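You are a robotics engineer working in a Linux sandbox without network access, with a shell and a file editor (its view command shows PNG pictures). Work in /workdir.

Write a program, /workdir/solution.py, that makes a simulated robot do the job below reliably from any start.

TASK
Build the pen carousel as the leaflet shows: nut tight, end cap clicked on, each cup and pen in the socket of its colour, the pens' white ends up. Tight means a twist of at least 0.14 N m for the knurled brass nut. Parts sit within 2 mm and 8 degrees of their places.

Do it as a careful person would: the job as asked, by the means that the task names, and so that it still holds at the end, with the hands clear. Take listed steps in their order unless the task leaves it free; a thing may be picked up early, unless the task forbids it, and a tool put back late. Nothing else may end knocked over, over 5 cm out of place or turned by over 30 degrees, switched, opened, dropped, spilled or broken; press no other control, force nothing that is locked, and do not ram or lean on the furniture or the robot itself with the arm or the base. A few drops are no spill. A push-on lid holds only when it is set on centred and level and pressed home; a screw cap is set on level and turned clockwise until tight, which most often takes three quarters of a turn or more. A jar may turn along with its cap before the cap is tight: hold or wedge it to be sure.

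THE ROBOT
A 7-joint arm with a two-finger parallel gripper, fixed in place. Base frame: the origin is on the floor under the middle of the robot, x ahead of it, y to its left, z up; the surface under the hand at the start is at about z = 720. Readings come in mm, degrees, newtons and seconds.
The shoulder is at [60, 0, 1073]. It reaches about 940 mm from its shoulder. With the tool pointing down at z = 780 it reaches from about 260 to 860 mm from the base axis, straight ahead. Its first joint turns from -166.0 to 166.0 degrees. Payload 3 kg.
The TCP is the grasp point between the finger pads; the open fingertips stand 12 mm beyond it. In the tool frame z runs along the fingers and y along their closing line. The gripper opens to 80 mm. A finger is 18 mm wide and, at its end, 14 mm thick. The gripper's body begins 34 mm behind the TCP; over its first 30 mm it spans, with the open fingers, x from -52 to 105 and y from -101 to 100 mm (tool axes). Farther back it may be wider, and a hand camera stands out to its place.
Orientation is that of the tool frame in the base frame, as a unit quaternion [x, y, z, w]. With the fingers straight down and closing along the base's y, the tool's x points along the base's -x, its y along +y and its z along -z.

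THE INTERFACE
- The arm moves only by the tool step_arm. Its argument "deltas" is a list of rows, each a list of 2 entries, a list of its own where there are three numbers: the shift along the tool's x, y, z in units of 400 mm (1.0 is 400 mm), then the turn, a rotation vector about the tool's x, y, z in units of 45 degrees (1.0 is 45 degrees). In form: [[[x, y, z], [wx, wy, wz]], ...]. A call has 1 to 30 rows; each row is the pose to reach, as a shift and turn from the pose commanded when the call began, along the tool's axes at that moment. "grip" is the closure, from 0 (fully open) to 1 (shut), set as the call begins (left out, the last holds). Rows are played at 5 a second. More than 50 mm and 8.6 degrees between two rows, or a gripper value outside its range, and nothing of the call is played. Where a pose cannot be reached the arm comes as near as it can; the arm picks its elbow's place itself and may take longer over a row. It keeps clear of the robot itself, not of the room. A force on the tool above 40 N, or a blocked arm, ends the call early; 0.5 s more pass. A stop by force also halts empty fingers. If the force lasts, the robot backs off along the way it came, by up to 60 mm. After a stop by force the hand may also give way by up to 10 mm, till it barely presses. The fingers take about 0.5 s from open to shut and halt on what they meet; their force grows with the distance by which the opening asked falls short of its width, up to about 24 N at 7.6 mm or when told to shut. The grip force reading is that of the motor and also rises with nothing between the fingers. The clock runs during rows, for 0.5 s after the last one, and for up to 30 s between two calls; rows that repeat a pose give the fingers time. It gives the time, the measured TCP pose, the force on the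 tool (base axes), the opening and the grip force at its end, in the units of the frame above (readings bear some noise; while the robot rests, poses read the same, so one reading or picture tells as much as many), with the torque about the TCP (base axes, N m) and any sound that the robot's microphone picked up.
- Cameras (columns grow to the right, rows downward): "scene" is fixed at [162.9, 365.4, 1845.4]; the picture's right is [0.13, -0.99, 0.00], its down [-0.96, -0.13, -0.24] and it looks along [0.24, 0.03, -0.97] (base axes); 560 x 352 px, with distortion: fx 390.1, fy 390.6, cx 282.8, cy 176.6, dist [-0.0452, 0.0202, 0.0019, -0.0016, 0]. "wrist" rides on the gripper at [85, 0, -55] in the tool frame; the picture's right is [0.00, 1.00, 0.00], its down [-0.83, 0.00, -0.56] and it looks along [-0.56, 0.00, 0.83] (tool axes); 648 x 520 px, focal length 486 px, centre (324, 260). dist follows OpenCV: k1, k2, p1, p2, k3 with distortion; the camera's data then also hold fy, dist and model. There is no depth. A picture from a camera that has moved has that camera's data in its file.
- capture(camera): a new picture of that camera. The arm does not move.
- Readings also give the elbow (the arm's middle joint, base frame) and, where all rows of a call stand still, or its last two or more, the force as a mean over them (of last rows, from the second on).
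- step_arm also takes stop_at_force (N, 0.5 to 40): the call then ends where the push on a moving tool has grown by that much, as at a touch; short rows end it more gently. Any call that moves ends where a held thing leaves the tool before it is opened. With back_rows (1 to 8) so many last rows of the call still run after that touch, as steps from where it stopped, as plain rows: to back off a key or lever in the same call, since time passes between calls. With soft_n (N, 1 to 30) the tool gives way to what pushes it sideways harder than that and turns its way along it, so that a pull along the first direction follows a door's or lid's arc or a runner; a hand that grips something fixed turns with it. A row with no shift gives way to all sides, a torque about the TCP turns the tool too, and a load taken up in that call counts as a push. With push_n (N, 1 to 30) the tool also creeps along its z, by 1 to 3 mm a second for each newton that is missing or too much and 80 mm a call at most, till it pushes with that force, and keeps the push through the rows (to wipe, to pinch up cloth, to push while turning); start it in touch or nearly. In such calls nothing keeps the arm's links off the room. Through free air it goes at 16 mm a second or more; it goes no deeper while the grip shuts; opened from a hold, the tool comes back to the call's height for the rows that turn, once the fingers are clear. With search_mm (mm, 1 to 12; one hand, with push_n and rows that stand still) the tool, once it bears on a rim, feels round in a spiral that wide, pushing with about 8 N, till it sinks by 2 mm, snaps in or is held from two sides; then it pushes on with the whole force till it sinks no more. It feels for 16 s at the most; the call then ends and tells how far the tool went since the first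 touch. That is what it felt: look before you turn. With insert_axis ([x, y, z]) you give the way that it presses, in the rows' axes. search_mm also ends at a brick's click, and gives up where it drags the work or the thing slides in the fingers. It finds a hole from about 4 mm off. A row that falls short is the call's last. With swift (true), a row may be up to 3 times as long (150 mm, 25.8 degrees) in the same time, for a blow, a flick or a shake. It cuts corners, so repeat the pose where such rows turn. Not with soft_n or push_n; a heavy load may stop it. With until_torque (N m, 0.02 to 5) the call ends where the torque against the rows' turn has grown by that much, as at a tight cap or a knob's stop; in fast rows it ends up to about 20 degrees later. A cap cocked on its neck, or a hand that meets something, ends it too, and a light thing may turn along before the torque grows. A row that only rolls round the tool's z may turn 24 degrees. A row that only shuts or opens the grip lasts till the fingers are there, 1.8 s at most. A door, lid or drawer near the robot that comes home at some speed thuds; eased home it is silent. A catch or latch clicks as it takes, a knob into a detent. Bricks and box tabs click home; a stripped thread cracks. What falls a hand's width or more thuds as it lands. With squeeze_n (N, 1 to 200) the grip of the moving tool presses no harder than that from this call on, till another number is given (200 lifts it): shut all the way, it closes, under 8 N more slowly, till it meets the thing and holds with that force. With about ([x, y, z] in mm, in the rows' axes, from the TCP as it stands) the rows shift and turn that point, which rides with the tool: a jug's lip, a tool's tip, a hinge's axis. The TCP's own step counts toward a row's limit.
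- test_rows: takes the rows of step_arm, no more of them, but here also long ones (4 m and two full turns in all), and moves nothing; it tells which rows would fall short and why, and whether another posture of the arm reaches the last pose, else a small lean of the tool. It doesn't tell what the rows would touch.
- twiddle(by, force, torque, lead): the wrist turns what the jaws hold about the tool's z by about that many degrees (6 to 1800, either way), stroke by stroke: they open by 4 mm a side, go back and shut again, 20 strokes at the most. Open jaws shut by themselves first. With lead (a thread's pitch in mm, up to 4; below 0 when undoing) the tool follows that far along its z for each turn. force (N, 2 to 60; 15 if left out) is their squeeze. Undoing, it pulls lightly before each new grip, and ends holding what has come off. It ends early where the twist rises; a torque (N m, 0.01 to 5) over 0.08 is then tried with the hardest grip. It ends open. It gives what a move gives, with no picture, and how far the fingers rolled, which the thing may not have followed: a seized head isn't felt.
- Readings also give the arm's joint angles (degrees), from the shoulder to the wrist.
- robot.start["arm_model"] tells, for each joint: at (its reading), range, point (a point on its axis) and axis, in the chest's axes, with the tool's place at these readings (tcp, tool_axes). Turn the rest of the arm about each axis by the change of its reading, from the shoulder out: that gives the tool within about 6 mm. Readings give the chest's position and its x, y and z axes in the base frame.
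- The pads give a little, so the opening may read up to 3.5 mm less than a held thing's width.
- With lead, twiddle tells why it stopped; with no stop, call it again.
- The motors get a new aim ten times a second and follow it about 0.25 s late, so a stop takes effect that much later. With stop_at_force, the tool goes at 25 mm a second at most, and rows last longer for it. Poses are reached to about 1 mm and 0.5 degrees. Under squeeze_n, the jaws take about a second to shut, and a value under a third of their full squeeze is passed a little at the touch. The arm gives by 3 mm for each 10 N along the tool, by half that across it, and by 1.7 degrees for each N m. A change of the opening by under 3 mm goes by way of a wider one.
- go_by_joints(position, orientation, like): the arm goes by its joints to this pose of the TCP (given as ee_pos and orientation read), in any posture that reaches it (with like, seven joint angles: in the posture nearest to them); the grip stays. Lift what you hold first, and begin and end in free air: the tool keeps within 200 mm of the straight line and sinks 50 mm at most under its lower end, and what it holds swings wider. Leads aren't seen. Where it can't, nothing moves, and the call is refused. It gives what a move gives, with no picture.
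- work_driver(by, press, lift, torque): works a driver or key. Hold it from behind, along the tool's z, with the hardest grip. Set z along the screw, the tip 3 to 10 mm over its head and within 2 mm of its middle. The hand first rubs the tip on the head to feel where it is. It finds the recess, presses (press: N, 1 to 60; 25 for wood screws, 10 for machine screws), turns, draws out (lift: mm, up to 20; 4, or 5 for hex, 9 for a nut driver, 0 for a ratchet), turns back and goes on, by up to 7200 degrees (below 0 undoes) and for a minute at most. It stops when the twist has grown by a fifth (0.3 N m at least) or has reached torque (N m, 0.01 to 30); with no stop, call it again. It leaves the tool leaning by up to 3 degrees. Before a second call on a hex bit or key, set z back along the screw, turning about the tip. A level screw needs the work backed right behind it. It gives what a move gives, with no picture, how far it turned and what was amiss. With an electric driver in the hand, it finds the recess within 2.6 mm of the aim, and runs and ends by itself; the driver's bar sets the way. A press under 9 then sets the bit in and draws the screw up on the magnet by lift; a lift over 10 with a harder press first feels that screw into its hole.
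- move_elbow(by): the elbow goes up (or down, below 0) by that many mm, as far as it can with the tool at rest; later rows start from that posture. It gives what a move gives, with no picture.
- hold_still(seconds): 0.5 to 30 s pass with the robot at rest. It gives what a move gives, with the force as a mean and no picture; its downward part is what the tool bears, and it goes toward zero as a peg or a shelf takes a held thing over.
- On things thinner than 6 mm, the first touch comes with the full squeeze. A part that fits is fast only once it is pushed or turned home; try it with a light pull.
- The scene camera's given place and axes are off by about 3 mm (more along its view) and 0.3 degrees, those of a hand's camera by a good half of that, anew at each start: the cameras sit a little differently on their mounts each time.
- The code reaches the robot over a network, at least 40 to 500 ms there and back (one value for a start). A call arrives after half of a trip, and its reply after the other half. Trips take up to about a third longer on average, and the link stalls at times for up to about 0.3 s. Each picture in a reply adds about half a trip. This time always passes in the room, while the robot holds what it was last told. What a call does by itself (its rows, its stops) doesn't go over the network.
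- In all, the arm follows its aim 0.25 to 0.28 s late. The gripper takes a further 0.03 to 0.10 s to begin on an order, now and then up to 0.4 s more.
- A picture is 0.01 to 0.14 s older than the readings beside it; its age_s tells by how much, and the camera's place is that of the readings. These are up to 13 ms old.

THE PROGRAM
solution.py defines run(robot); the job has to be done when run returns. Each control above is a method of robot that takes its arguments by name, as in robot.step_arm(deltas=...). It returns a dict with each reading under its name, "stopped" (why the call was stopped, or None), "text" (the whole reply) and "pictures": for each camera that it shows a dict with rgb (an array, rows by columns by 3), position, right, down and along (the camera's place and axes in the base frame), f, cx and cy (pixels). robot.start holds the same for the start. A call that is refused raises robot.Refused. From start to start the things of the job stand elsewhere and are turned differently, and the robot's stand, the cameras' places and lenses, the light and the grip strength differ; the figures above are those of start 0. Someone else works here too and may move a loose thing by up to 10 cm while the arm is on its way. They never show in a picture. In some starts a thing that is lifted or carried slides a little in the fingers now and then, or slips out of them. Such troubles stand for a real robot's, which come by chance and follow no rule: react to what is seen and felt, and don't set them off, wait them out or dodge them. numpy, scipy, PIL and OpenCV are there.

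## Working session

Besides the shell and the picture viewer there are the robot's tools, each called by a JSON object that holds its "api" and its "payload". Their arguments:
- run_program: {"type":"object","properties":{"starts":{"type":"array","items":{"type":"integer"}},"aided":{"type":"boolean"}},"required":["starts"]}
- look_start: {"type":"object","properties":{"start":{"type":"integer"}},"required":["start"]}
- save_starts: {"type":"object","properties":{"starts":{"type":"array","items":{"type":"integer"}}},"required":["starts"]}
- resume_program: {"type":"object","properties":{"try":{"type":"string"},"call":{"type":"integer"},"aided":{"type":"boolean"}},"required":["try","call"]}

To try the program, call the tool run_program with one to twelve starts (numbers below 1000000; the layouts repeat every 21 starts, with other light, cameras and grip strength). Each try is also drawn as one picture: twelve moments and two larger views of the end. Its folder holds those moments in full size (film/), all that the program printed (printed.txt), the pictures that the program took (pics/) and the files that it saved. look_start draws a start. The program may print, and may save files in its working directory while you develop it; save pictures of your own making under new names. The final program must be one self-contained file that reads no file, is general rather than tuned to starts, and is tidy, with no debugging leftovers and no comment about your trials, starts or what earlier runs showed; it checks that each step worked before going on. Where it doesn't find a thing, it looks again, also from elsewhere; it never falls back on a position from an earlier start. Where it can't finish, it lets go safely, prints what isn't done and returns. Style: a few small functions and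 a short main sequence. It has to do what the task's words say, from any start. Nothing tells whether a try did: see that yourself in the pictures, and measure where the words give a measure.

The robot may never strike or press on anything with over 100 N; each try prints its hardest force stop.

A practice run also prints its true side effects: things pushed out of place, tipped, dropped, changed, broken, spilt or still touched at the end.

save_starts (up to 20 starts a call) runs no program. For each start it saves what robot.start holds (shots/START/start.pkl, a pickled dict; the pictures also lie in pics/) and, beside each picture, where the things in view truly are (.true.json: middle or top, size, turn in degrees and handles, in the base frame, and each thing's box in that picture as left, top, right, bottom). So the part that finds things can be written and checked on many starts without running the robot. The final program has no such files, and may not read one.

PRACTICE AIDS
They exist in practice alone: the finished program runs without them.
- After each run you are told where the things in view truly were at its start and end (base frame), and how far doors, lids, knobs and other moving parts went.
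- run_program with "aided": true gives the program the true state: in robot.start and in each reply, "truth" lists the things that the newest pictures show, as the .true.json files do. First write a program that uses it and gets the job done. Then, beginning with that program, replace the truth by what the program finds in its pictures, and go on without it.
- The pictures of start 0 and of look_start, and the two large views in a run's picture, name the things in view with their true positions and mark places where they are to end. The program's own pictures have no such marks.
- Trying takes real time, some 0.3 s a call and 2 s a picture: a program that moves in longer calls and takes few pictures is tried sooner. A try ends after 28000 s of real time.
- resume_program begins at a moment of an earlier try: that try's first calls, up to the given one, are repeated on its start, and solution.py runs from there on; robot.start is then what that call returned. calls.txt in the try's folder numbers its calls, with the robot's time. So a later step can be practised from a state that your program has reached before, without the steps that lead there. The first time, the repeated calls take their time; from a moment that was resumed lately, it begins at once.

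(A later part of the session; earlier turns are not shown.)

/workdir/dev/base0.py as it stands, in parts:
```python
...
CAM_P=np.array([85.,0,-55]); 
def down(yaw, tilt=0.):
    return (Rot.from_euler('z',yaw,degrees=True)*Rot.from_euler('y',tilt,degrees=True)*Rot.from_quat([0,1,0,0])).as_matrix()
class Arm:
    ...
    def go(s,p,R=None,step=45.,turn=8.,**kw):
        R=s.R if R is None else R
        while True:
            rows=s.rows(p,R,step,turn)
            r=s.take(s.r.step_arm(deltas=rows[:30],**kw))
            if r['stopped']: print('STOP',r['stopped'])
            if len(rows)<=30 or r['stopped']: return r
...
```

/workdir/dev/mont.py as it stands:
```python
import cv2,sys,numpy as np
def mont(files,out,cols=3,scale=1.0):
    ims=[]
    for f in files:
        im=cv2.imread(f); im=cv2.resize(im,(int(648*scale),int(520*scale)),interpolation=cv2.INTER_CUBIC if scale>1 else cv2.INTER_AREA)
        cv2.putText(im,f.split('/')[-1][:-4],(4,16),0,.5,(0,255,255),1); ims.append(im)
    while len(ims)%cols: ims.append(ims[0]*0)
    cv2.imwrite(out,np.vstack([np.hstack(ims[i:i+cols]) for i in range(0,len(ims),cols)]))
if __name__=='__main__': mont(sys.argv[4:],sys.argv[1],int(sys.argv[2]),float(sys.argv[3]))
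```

View /workdir/v/a.png

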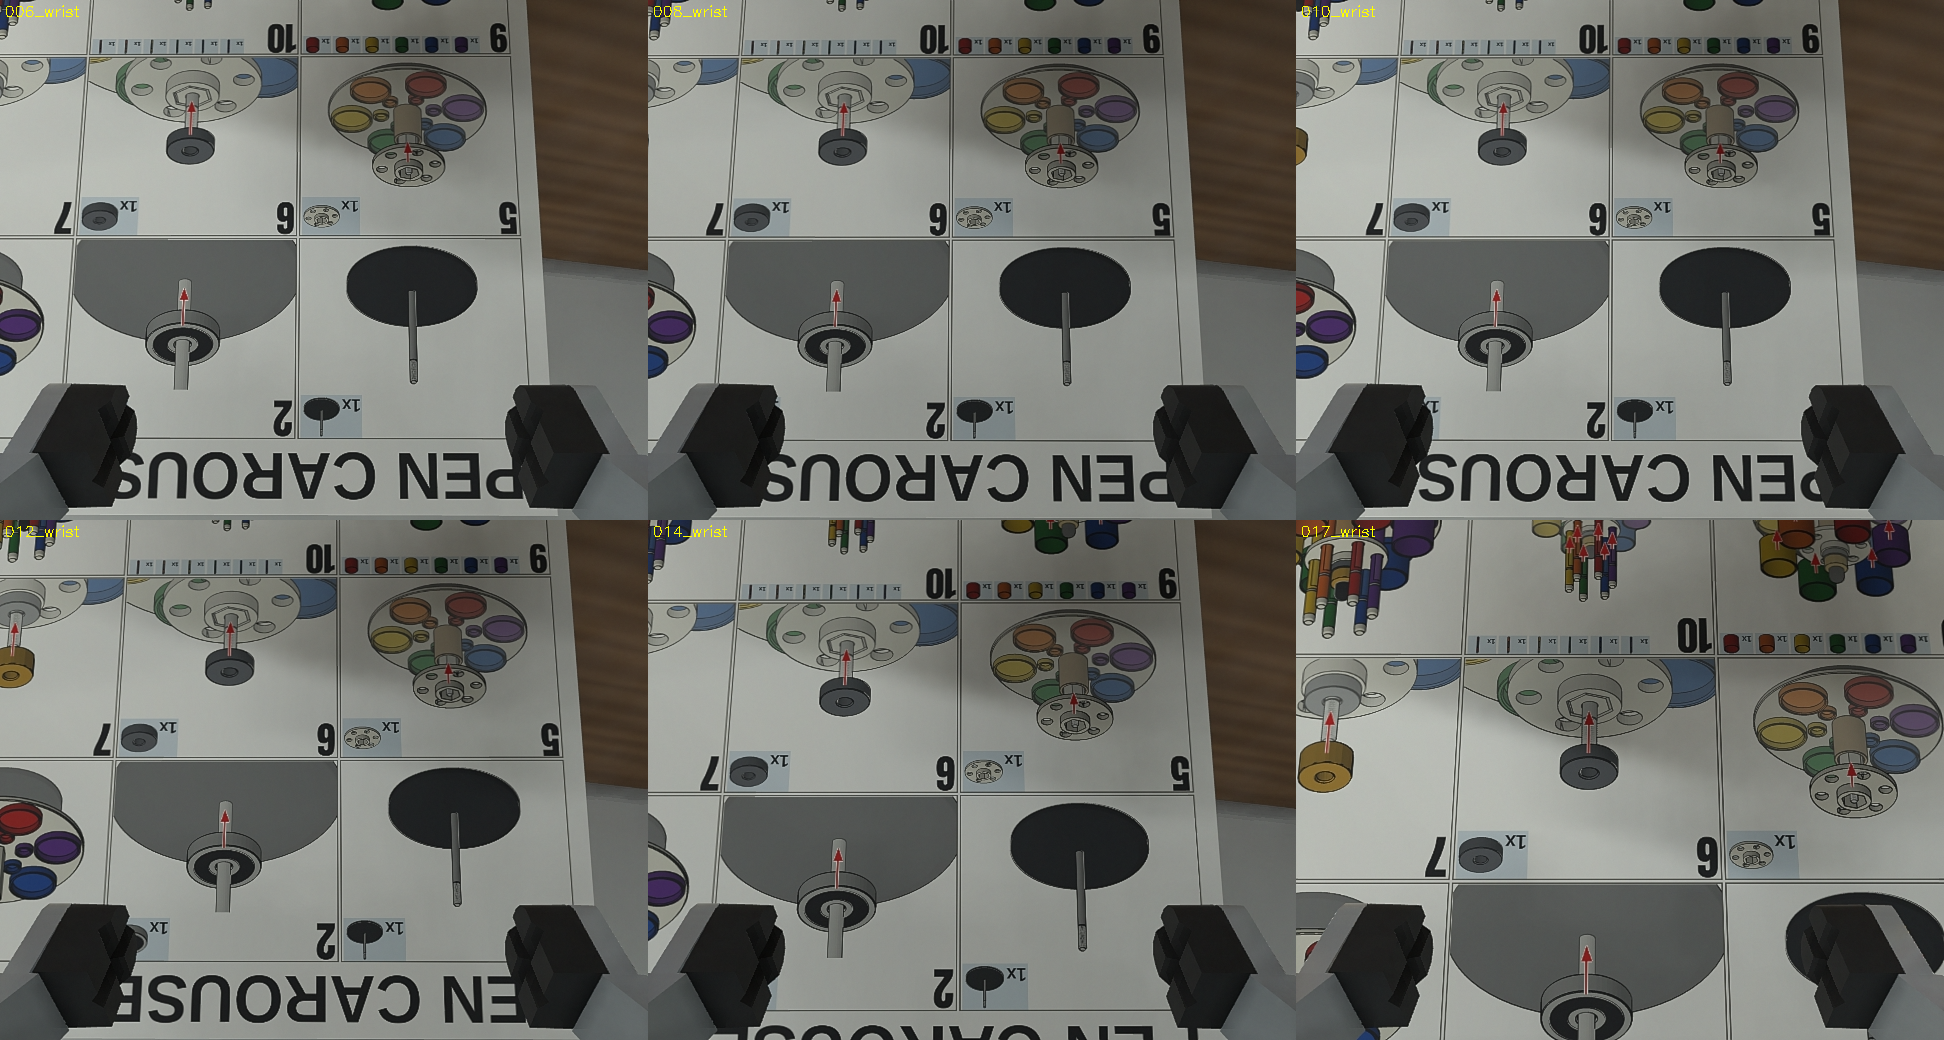

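View /workdir/v/b.png

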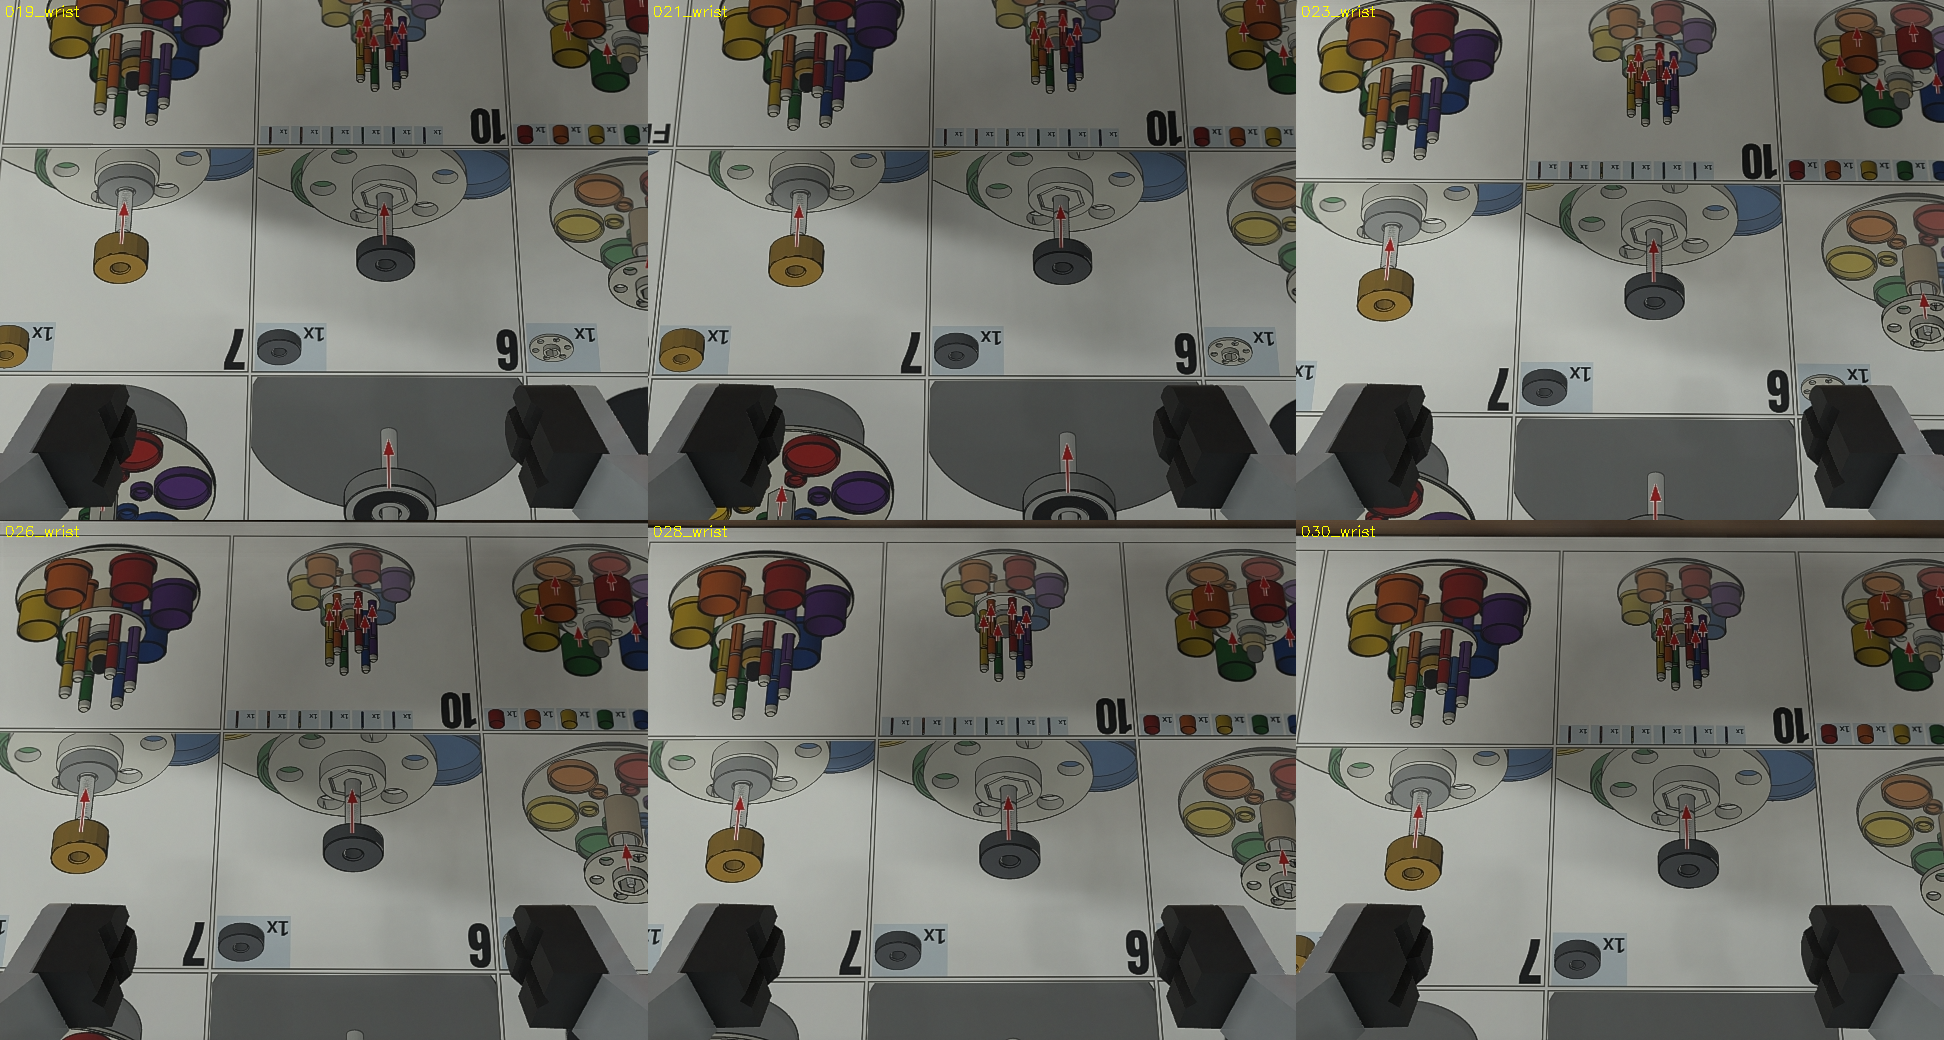

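View /workdir/v/c.png

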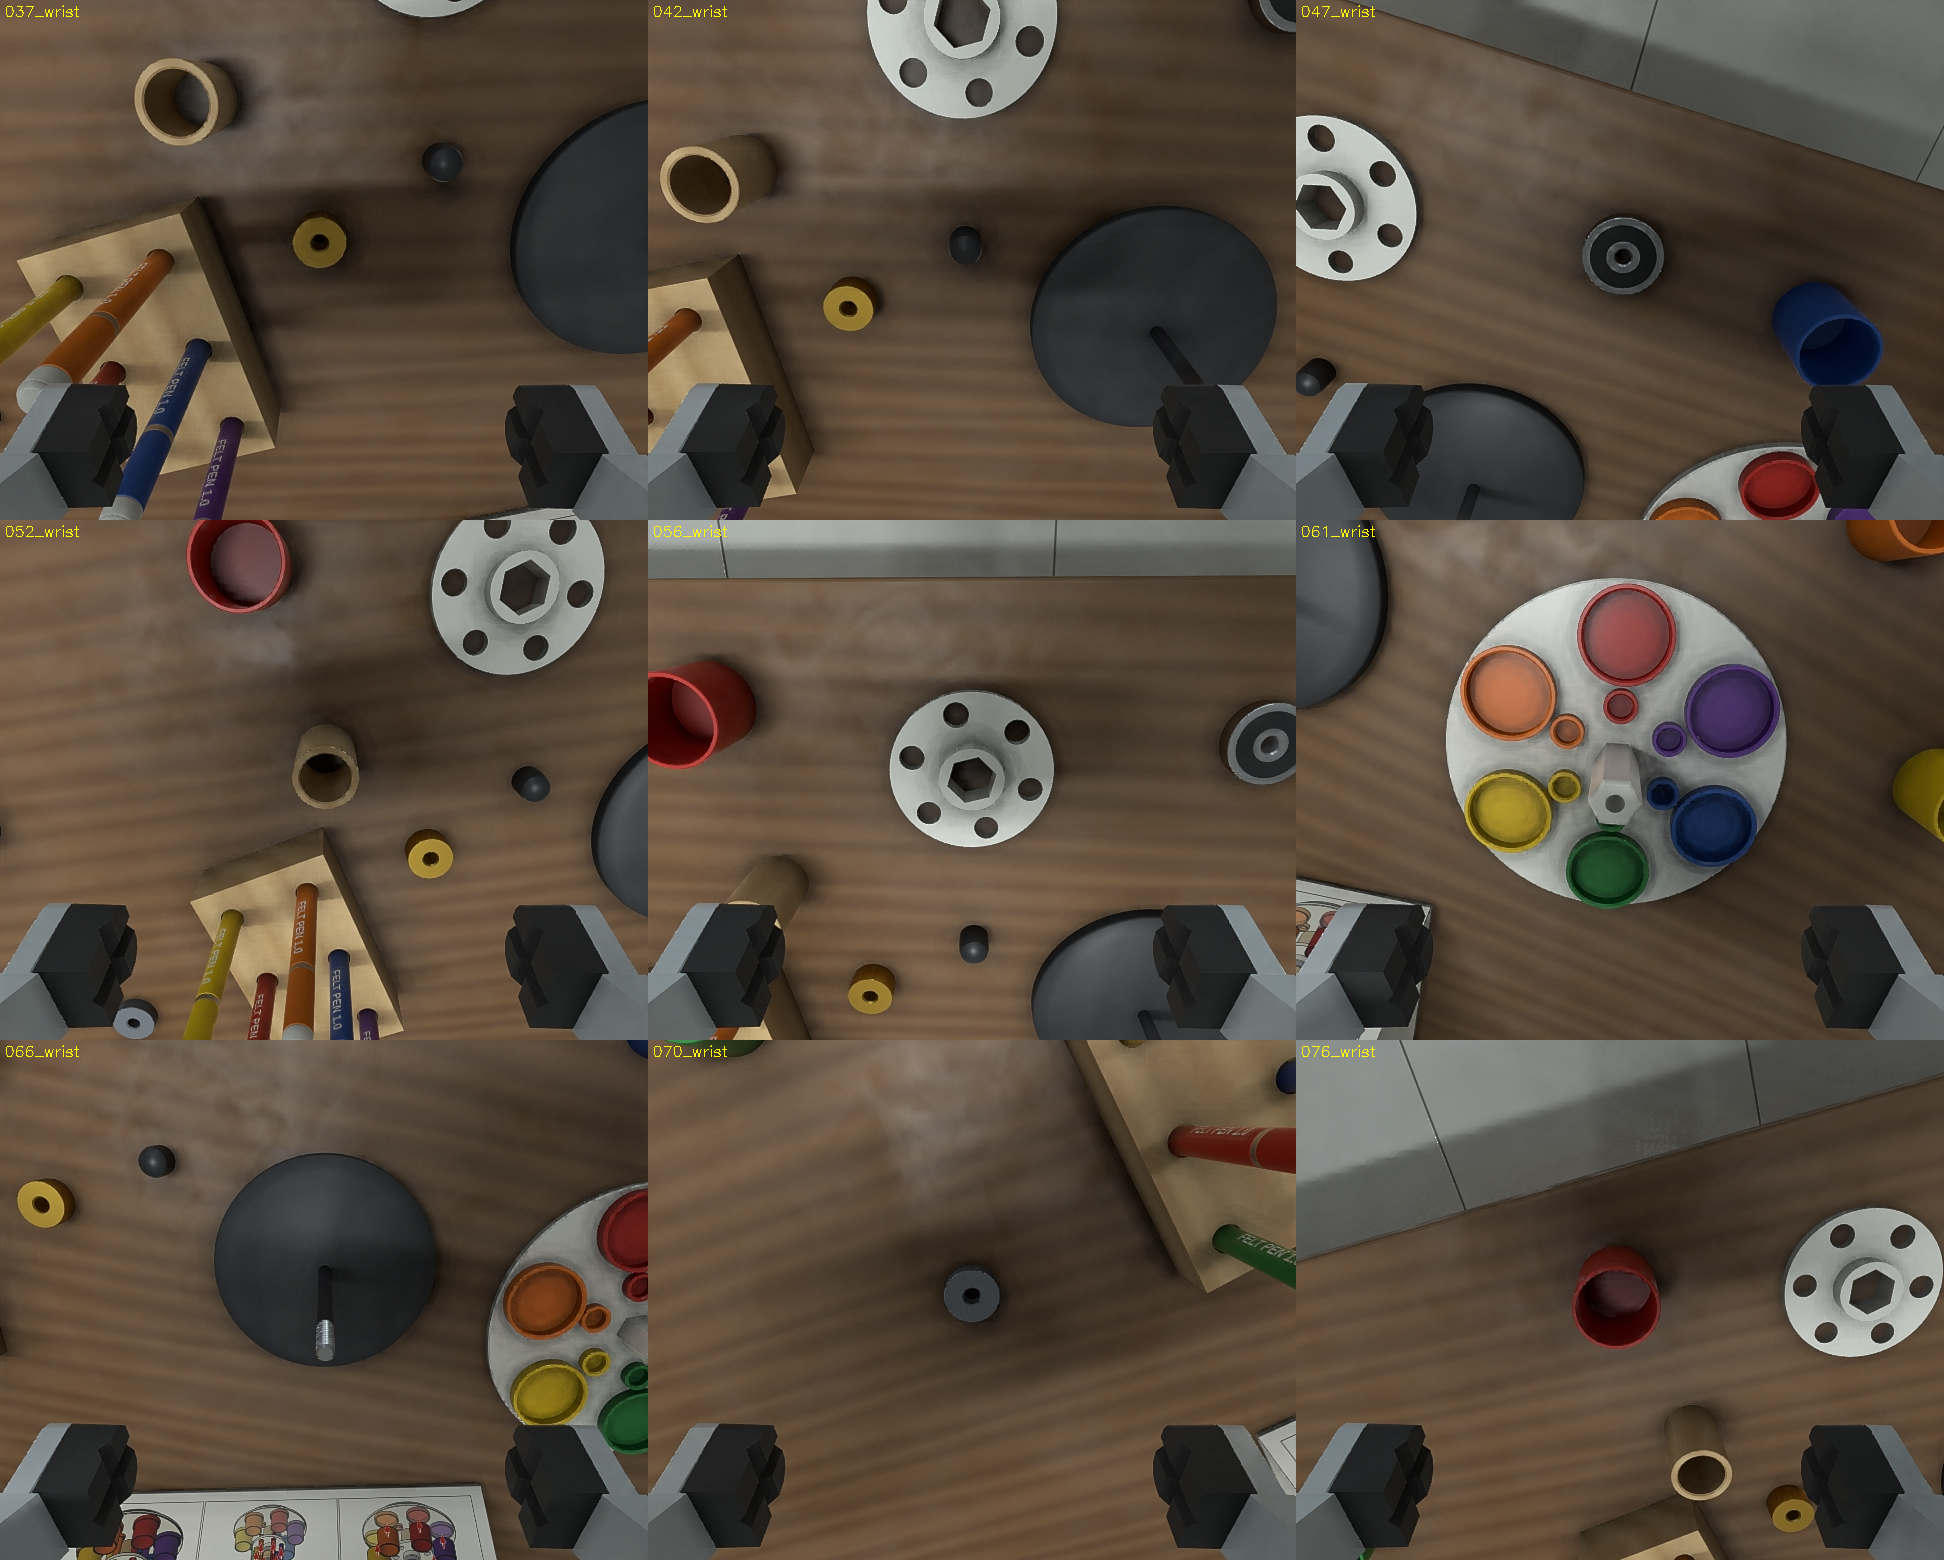

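```bash
cd /workdir; python3 -c "
import cv2
im=cv2.imread('runs/003_start0/pics/003_wrist.png'); cv2.imwrite('v/a.png',cv2.resize(im[::-1,::-1],None,fx=2.5,fy=2.5,interpolation=cv2.INTER_CUBIC))"; grep -c . runs/003_start0/calls.txt; sed -n 1,30p runs/003_start0/calls.txt | tr '\n' ';'; cat runs/003_start0/pics/037_wrist.json
```

```text
65
1 2.1 s step_arm;2 3.3 s step_arm;3 3.5 s capture;4 6.0 s step_arm;5 6.2 s capture;6 7.1 s step_arm;7 7.3 s capture;8 8.6 s step_arm;9 8.8 s capture;10 9.7 s step_arm;11 9.8 s capture;12 10.9 s step_arm;13 11.1 s capture;14 12.4 s step_arm;15 12.7 s capture;16 14.6 s step_arm;17 14.8 s capture;18 15.9 s step_arm;19 16.1 s capture;20 17.2 s step_arm;21 17.3 s capture;22 18.4 s step_arm;23 18.6 s capture;24 19.5 s step_arm;25 19.7 s capture;26 21.5 s step_arm;27 21.6 s capture;28 22.8 s step_arm;29 25.7 s step_arm;30 27.0 s step_arm;{"position": [460.9, 376.6, 971.5], "right": [-0.6349, 0.7726, -0.0053], "down": [0.723, 0.5966, 0.3483], "along": [0.2722, 0.2173, -0.9373], "f": 485.8, "cx": 324.0, "cy": 260.0, "age_s": 0.039}
```

View /workdir/v/a.png

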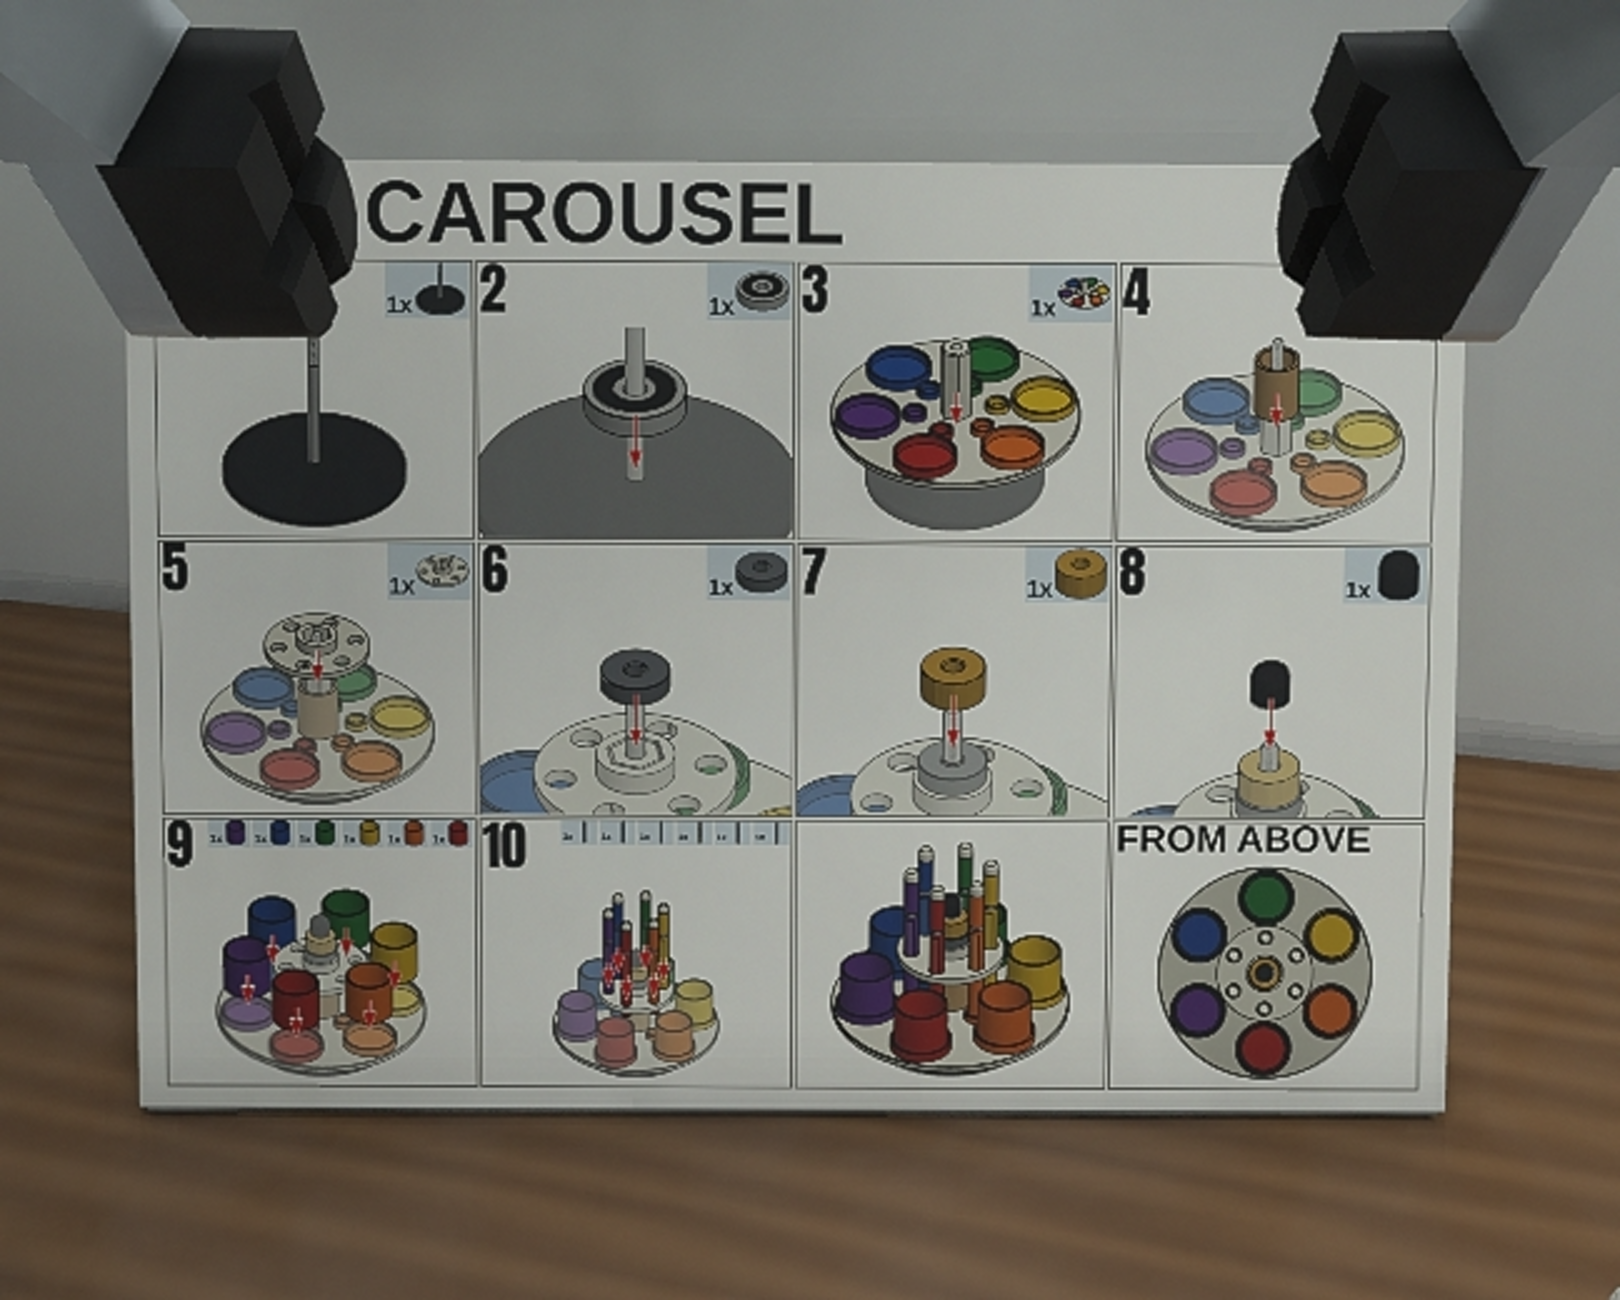

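```bash
cd /workdir/dev; cat > e2.py <<'E'
def run(robot):
    a=Arm(robot); T={}
    def note(r):
        for t in r.get('truth',[]): T[t['name']]=t
    def look(p,d,y,pitch):
        R=down(y,34.2-pitch); al=R@np.array([-.562,0,.827]); q=np.asarray(p)-al*d-R@CAM_P
        if q[2]<905 : a.go([a.p[0],a.p[1],max(a.p[2],915)]); a.go([q[0],q[1],915],R)
        a.go(q,R); r=robot.capture(camera='wrist'); note(r); print(a.last['ee_pos'],np.round(q,1),a.last['orientation'],a.last['joint angles'])
    for y in (-40,40,120,170): look([272,718,740],230,y,34)
    look([272,718,740],250,70,0)
    look([272,718,740],250,70,60)
    for y in (140,50,-40): look([414,559,790],200,y,34)
    look([414,559,790],220,80,60)
    for y in (-40,50,140): look([460,400,730],260,y,34)
    look([378,369,730],160,45,60)
    look([257,467,730],140,60,55)
    look([180,554,740],140,70,55)
    look([180,554,740],170,70,10)
    look([480,440,730],180,40,55)
    look([623,397,800],250,40,55)
    look([623,397,800],250,-20,34)
    look([623,397,800],250,100,34)
    for k,t in T.items(): print(t)
E
cat base0.py e2.py > ../solution.py
```

```text
(no output)
```

{"api": "run_program", "payload": {"starts": [0], "aided": true}}

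```text
start 0: the program ran to its end; ended at 101 s after 78 calls; force stops 0; side effects: none; picture: runs/004_start0/film.png
truly, at the start (base frame, mm): carousel foot middle [414.0, 559.0, 784.0], turned -44.0 degrees; sealed bearing middle [257.0, 467.0, 725.0], turned 38.0 degrees; carousel turntable middle [272.0, 718.0, 754.0], turned -25.0 degrees; wooden sleeve middle [508.0, 337.0, 743.0], turned 123.0 degrees; pen ring middle [378.0, 369.0, 728.0], turned -91.0 degrees; nylon collar middle [753.0, 334.0, 724.0], turned -29.0 degrees; red clip cup middle [446.0, 248.0, 741.0], turned -127.0 degrees; red felt pen middle [643.0, 384.0, 795.0], turned -34.0 degrees; orange clip cup middle [100.0, 645.0, 741.0], turned 124.0 degrees; orange felt pen middle [575.0, 369.0, 795.0], turned -34.0 degrees; yellow clip cup middle [102.0, 798.0, 741.0], turned -165.0 degrees; yellow felt pen middle [615.0, 342.0, 795.0], turned -34.0 degrees; green clip cup middle [673.0, 175.0, 741.0], turned -146.0 degrees; green felt pen middle [671.0, 425.0, 795.0], turned -34.0 degrees; blue clip cup middle [180.0, 554.0, 741.0], turned 29.0 degrees; blue felt pen middle [603.0, 411.0, 795.0], turned -34.0 degrees
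truly, at the end (base frame, mm): carousel foot middle [414.0, 559.0, 784.0], turned -44.0 degrees; sealed bearing middle [257.0, 467.0, 725.0], turned 38.0 degrees; carousel turntable middle [272.0, 718.0, 754.0], turned -25.0 degrees; wooden sleeve middle [508.0, 337.0, 743.0], turned 123.0 degrees; pen ring middle [378.0, 369.0, 728.0], turned -91.0 degrees; nylon collar middle [753.0, 334.0, 724.0], turned -29.0 degrees; red felt pen middle [643.0, 384.0, 795.0], turned -34.0 degrees; orange clip cup middle [100.0, 645.0, 741.0], turned 124.0 degrees; orange felt pen middle [575.0, 369.0, 795.0], turned -34.0 degrees; yellow clip cup middle [102.0, 798.0, 741.0], turned -165.0 degrees; yellow felt pen middle [615.0, 342.0, 795.0], turned -34.0 degrees; green clip cup middle [673.0, 175.0, 741.0], turned -146.0 degrees; green felt pen middle [671.0, 425.0, 795.0], turned -34.0 degrees; blue clip cup middle [180.0, 554.0, 741.0], turned 29.0 degrees; blue felt pen middle [603.0, 411.0, 795.0], turned -34.0 degrees; purple clip cup middle [49.0, 694.0, 741.0], turned -121.0 degrees
642, -0.001, 0.0] [-103.4, -43.3, 122.9, 95.5, 39.9, 63.9, -92.0]
{'name': 'carousel foot', 'centre': [414.0, 559.0, 784.0], 'size': [140.0, 140.0, 128.0], 'yaw': -44.0, 'tilt': 0, 'foot_top_z': [720.0, 848.0]}
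{'name': 'sealed bearing', 'centre': [257.0, 467.0, 725.0], 'size': [44.0, 44.0, 10.0], 'yaw': 38.0, 'tilt': 0, 'foot_top_z': [720.0, 730.0]}
{'name': 'carousel turntable', 'centre': [272.0, 718.0, 754.0], 'size': [197.0, 197.0, 68.0], 'yaw': -25.0, 'tilt': 0, 'foot_top_z': [720.0, 788.0]}
{'name': 'wooden sleeve', 'centre': [508.0, 337.0, 743.0], 'size': [34.0, 34.0, 46.0], 'yaw': 123.0, 'tilt': 0, 'foot_top_z': [720.0, 766.0]}
{'name': 'pen ring', 'centre': [378.0, 369.0, 728.0], 'size': [88.0, 87.0, 16.0], 'yaw': -91.0, 'tilt': 0, 'foot_top_z': [720.0, 736.0]}
{'name': 'nylon collar', 'centre': [753.0, 334.0, 724.0], 'size': [30.0, 30.0, 9.0], 'yaw': -29.0, 'tilt': 0, 'foot_top_z': [720.0, 729.0]}
{'name': 'red clip cup', 'centre': [446.0, 248.0, 741.0], 'size': [44.0, 44.0, 42.0], 'yaw': -127.0, 'tilt': 0, 'foot_top_z': [720.0, 762.0]}
{'name': 'red felt pen', 'centre': [643.0, 384.0, 795.0], 'size': [12.0, 12.0, 135.0], 'yaw': -34.0, 'tilt': 0, 'foot_top_z': [728.0, 863.0]}
{'name': 'orange clip cup', 'centre': [100.0, 645.0, 741.0], 'size': [44.0, 44.0, 42.0], 'yaw': 124.0, 'tilt': 0, 'foot_top_z': [720.0, 762.0]}
{'name': 'orange felt pen', 'centre': [575.0, 369.0, 795.0], 'size': [12.0, 12.0, 135.0], 'yaw': -34.0, 'tilt': 0, 'foot_top_z': [728.0, 863.0]}
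{'name': 'yellow clip cup', 'centre': [102.0, 798.0, 741.0], 'size': [44.0, 44.0, 42.0], 'yaw': -165.0, 'tilt': 0, 'foot_top_z': [720.0, 762.0]}
{'name': 'yellow felt pen', 'centre': [615.0, 342.0, 795.0], 'size': [12.0, 12.0, 135.0], 'yaw': -34.0, 'tilt': 0, 'foot_top_z': [728.0, 863.0]}
{'name': 'green clip cup', 'centre': [673.0, 175.0, 741.0], 'size': [44.0, 44.0, 42.0], 'yaw': -146.0, 'tilt': 0, 'foot_top_z': [720.0, 762.0]}
{'name': 'green felt pen', 'centre': [671.0, 425.0, 795.0], 'size': [12.0, 12.0, 135.0], 'yaw': -34.0, 'tilt': 0, 'foot_top_z': [728.0, 863.0]}
{'name': 'blue clip cup', 'centre': [180.0, 554.0, 741.0], 'size': [44.0, 44.0, 42.0], 'yaw': 29.0, 'tilt': 0, 'foot_top_z': [720.0, 762.0]}
{'name': 'blue felt pen', 'centre': [603.0, 411.0, 795.0], 'size': [12.0, 12.0, 135.0], 'yaw': -34.0, 'tilt': 0, 'foot_top_z': [728.0, 863.0]}
{'name': 'purple clip cup', 'centre': [49.0, 694.0, 741.0], 'size': [44.0, 44.0, 42.0], 'yaw': -121.0, 'tilt': 0, 'foot_top_z': [720.0, 762.0]}
```

```bash
cd /workdir; cat runs/004_start0/printed.txt | cut -c1-260;f=($(ls runs/004_start0/pics/*wrist.png)); python3 dev/mont.py v/a.png 3 1 ${f[@]:1:9};  python3 dev/mont.py v/b.png 3 1 ${f[@]:10:12}
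```

```text
[238.9, 745.1, 873.8] [238.5 746.1 875.4] [0.339, 0.941, 0.001, -0.001] [77.8, 53.2, -2.1, 66.1, 1.9, 60.6, 115.3]
[240.7, 690.7, 875.7] [238.5 689.9 875.4] [-0.338, 0.941, 0.001, -0.005] [67.3, 42.4, 10.0, 85.8, -7.8, 52.7, 40.0]
[290.5, 680.3, 876.7] [293.9 680.1 875.4] [0.867, -0.498, 0.001, -0.001] [53.5, 45.2, 23.0, 84.1, -19.9, 54.7, -38.3]
[311.4, 710.1, 876.2] [315.1 710.4 875.4] [0.996, -0.088, 0.005, -0.003] [50.8, 54.0, 29.7, 71.3, -27.7, 61.2, -86.6]
[303.3, 724.0, 914.0] [285.5 755.  896.7] [0.923, -0.367, 0.068, 0.091] [68.4, 69.9, 16.7, 29.1, -22.1, 93.6, -59.9]
[231.2, 607.2, 854.8] [232.3 609.  852.5] [-0.56, 0.798, 0.127, 0.182] [73.0, 28.1, -1.3, 125.5, -19.6, 0.9, 21.5]
[435.5, 541.0, 901.8] [434.7 541.6 900.5] [0.94, -0.341, 0.001, 0.0] [31.1, 33.4, 27.3, 101.4, -19.5, 49.8, -72.9]
[395.9, 539.0, 901.0] [396.6 538.3 900.5] [-0.424, 0.906, -0.001, -0.003] [45.1, 27.5, 14.0, 107.6, -8.8, 46.2, 13.5]
[393.3, 574.7, 901.3] [393.3 576.4 900.5] [0.343, 0.939, 0.001, 0.0] [59.9, 31.1, -0.1, 100.4, 0.1, 48.3, 99.9]
[397.9, 470.1, 888.7] [398.4 470.3 887.5] [-0.624, 0.749, 0.145, 0.171] [13.0, 22.1, 39.0, 136.2, 0.5, 4.1, -32.9]
[414.1, 439.4, 890.3] [413.6 438.9 890.2] [0.34, 0.94, 0.0, -0.001] [49.9, 17.7, 1.2, 124.2, -0.5, 38.0, 91.3]
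[420.8, 354.6, 890.9] [421.1 353.6 890.2] [-0.422, 0.907, -0.001, -0.001] [35.5, 9.9, 8.8, 136.2, -2.7, 34.1, -3.4]
[508.2, 361.9, 890.3] [506.4 361.1 890.2] [0.94, -0.342, 0.002, 0.0] [25.6, 19.8, 13.5, 121.7, -7.4, 39.0, -96.0]
[351.1, 343.0, 796.2] [351.1 342.1 797.5] [-0.375, 0.899, 0.087, 0.206] [-53.5, -45.1, 120.3, 143.8, 122.0, 26.2, -82.0]
[249.2, 453.0, 789.4] [249.2 453.4 789.1] [-0.49, 0.852, 0.094, 0.158] [-47.6, -43.0, 128.5, 136.0, 105.4, 21.2, -67.7]
[174.7, 539.5, 796.7] [174.6 539.3 799.1] [-0.562, 0.808, 0.104, 0.146] [-46.0, -43.6, 133.5, 127.3, 90.5, 19.3, -55.2]
[186.9, 578.2, 823.3] [188.7 577.9 822.4] [-0.562, 0.8, -0.118, -0.176] [-61.5, -57.3, 126.4, 92.1, 44.0, 81.9, -19.0]
[445.7, 410.4, 809.9] [442.9 408.9 812. ] [-0.334, 0.926, 0.06, 0.167] [-74.0, -45.4, 128.7, 126.5, 87.6, 23.4, -52.6]
[539.6, 330.8, 923.5] [542.  329.  922.2] [-0.341, 0.923, 0.064, 0.169] [-75.4, -35.9, 110.7, 128.2, 69.8, 33.6, -53.8]
[571.8, 414.6, 951.6] [571.3 415.8 951.9] [0.176, 0.984, -0.002, 0.0] [-86.1, -55.1, 107.5, 96.6, 55.2, 71.9, 28.9]
[633.3, 343.9, 953.1] [632.5 342.9 951.9] [0.767, -0.642, -0.001, 0.0] [-103.4, -43.3, 122.9, 95.5, 39.9, 63.9, -92.0]
{'name': 'carousel foot', 'centre': [414.0, 559.0, 784.0], 'size': [140.0, 140.0, 128.0], 'yaw': -44.0, 'tilt': 0, 'foot_top_z': [720.0, 848.0]}
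{'name': 'sealed bearing', 'centre': [257.0, 467.0, 725.0], 'size': [44.0, 44.0, 10.0], 'yaw': 38.0, 'tilt': 0, 'foot_top_z': [720.0, 730.0]}
{'name': 'carousel turntable', 'centre': [272.0, 718.0, 754.0], 'size': [197.0, 197.0, 68.0], 'yaw': -25.0, 'tilt': 0, 'foot_top_z': [720.0, 788.0]}
{'name': 'wooden sleeve', 'centre': [508.0, 337.0, 743.0], 'size': [34.0, 34.0, 46.0], 'yaw': 123.0, 'tilt': 0, 'foot_top_z': [720.0, 766.0]}
{'name': 'pen ring', 'centre': [378.0, 369.0, 728.0], 'size': [88.0, 87.0, 16.0], 'yaw': -91.0, 'tilt': 0, 'foot_top_z': [720.0, 736.0]}
{'name': 'nylon collar', 'centre': [753.0, 334.0, 724.0], 'size': [30.0, 30.0, 9.0], 'yaw': -29.0, 'tilt': 0, 'foot_top_z': [720.0, 729.0]}
{'name': 'red clip cup', 'centre': [446.0, 248.0, 741.0], 'size': [44.0, 44.0, 42.0], 'yaw': -127.0, 'tilt': 0, 'foot_top_z': [720.0, 762.0]}
{'name': 'red felt pen', 'centre': [643.0, 384.0, 795.0], 'size': [12.0, 12.0, 135.0], 'yaw': -34.0, 'tilt': 0, 'foot_top_z': [728.0, 863.0]}
{'name': 'orange clip cup', 'centre': [100.0, 645.0, 741.0], 'size': [44.0, 44.0, 42.0], 'yaw': 124.0, 'tilt': 0, 'foot_top_z': [720.0, 762.0]}
{'name': 'orange felt pen', 'centre': [575.0, 369.0, 795.0], 'size': [12.0, 12.0, 135.0], 'yaw': -34.0, 'tilt': 0, 'foot_top_z': [728.0, 863.0]}
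{'name': 'yellow clip cup', 'centre': [102.0, 798.0, 741.0], 'size': [44.0, 44.0, 42.0], 'yaw': -165.0, 'tilt': 0, 'foot_top_z': [720.0, 762.0]}
{'name': 'yellow felt pen', 'centre': [615.0, 342.0, 795.0], 'size': [12.0, 12.0, 135.0], 'yaw': -34.0, 'tilt': 0, 'foot_top_z': [728.0, 863.0]}
{'name': 'green clip cup', 'centre': [673.0, 175.0, 741.0], 'size': [44.0, 44.0, 42.0], 'yaw': -146.0, 'tilt': 0, 'foot_top_z': [720.0, 762.0]}
{'name': 'green felt pen', 'centre': [671.0, 425.0, 795.0], 'size': [12.0, 12.0, 135.0], 'yaw': -34.0, 'tilt': 0, 'foot_top_z': [728.0, 863.0]}
{'name': 'blue clip cup', 'centre': [180.0, 554.0, 741.0], 'size': [44.0, 44.0, 42.0], 'yaw': 29.0, 'tilt': 0, 'foot_top_z': [720.0, 762.0]}
{'name': 'blue felt pen', 'centre': [603.0, 411.0, 795.0], 'size': [12.0, 12.0, 135.0], 'yaw': -34.0, 'tilt': 0, 'foot_top_z': [728.0, 863.0]}
{'name': 'purple clip cup', 'centre': [49.0, 694.0, 741.0], 'size': [44.0, 44.0, 42.0], 'yaw': -121.0, 'tilt': 0, 'foot_top_z': [720.0, 762.0]}
```

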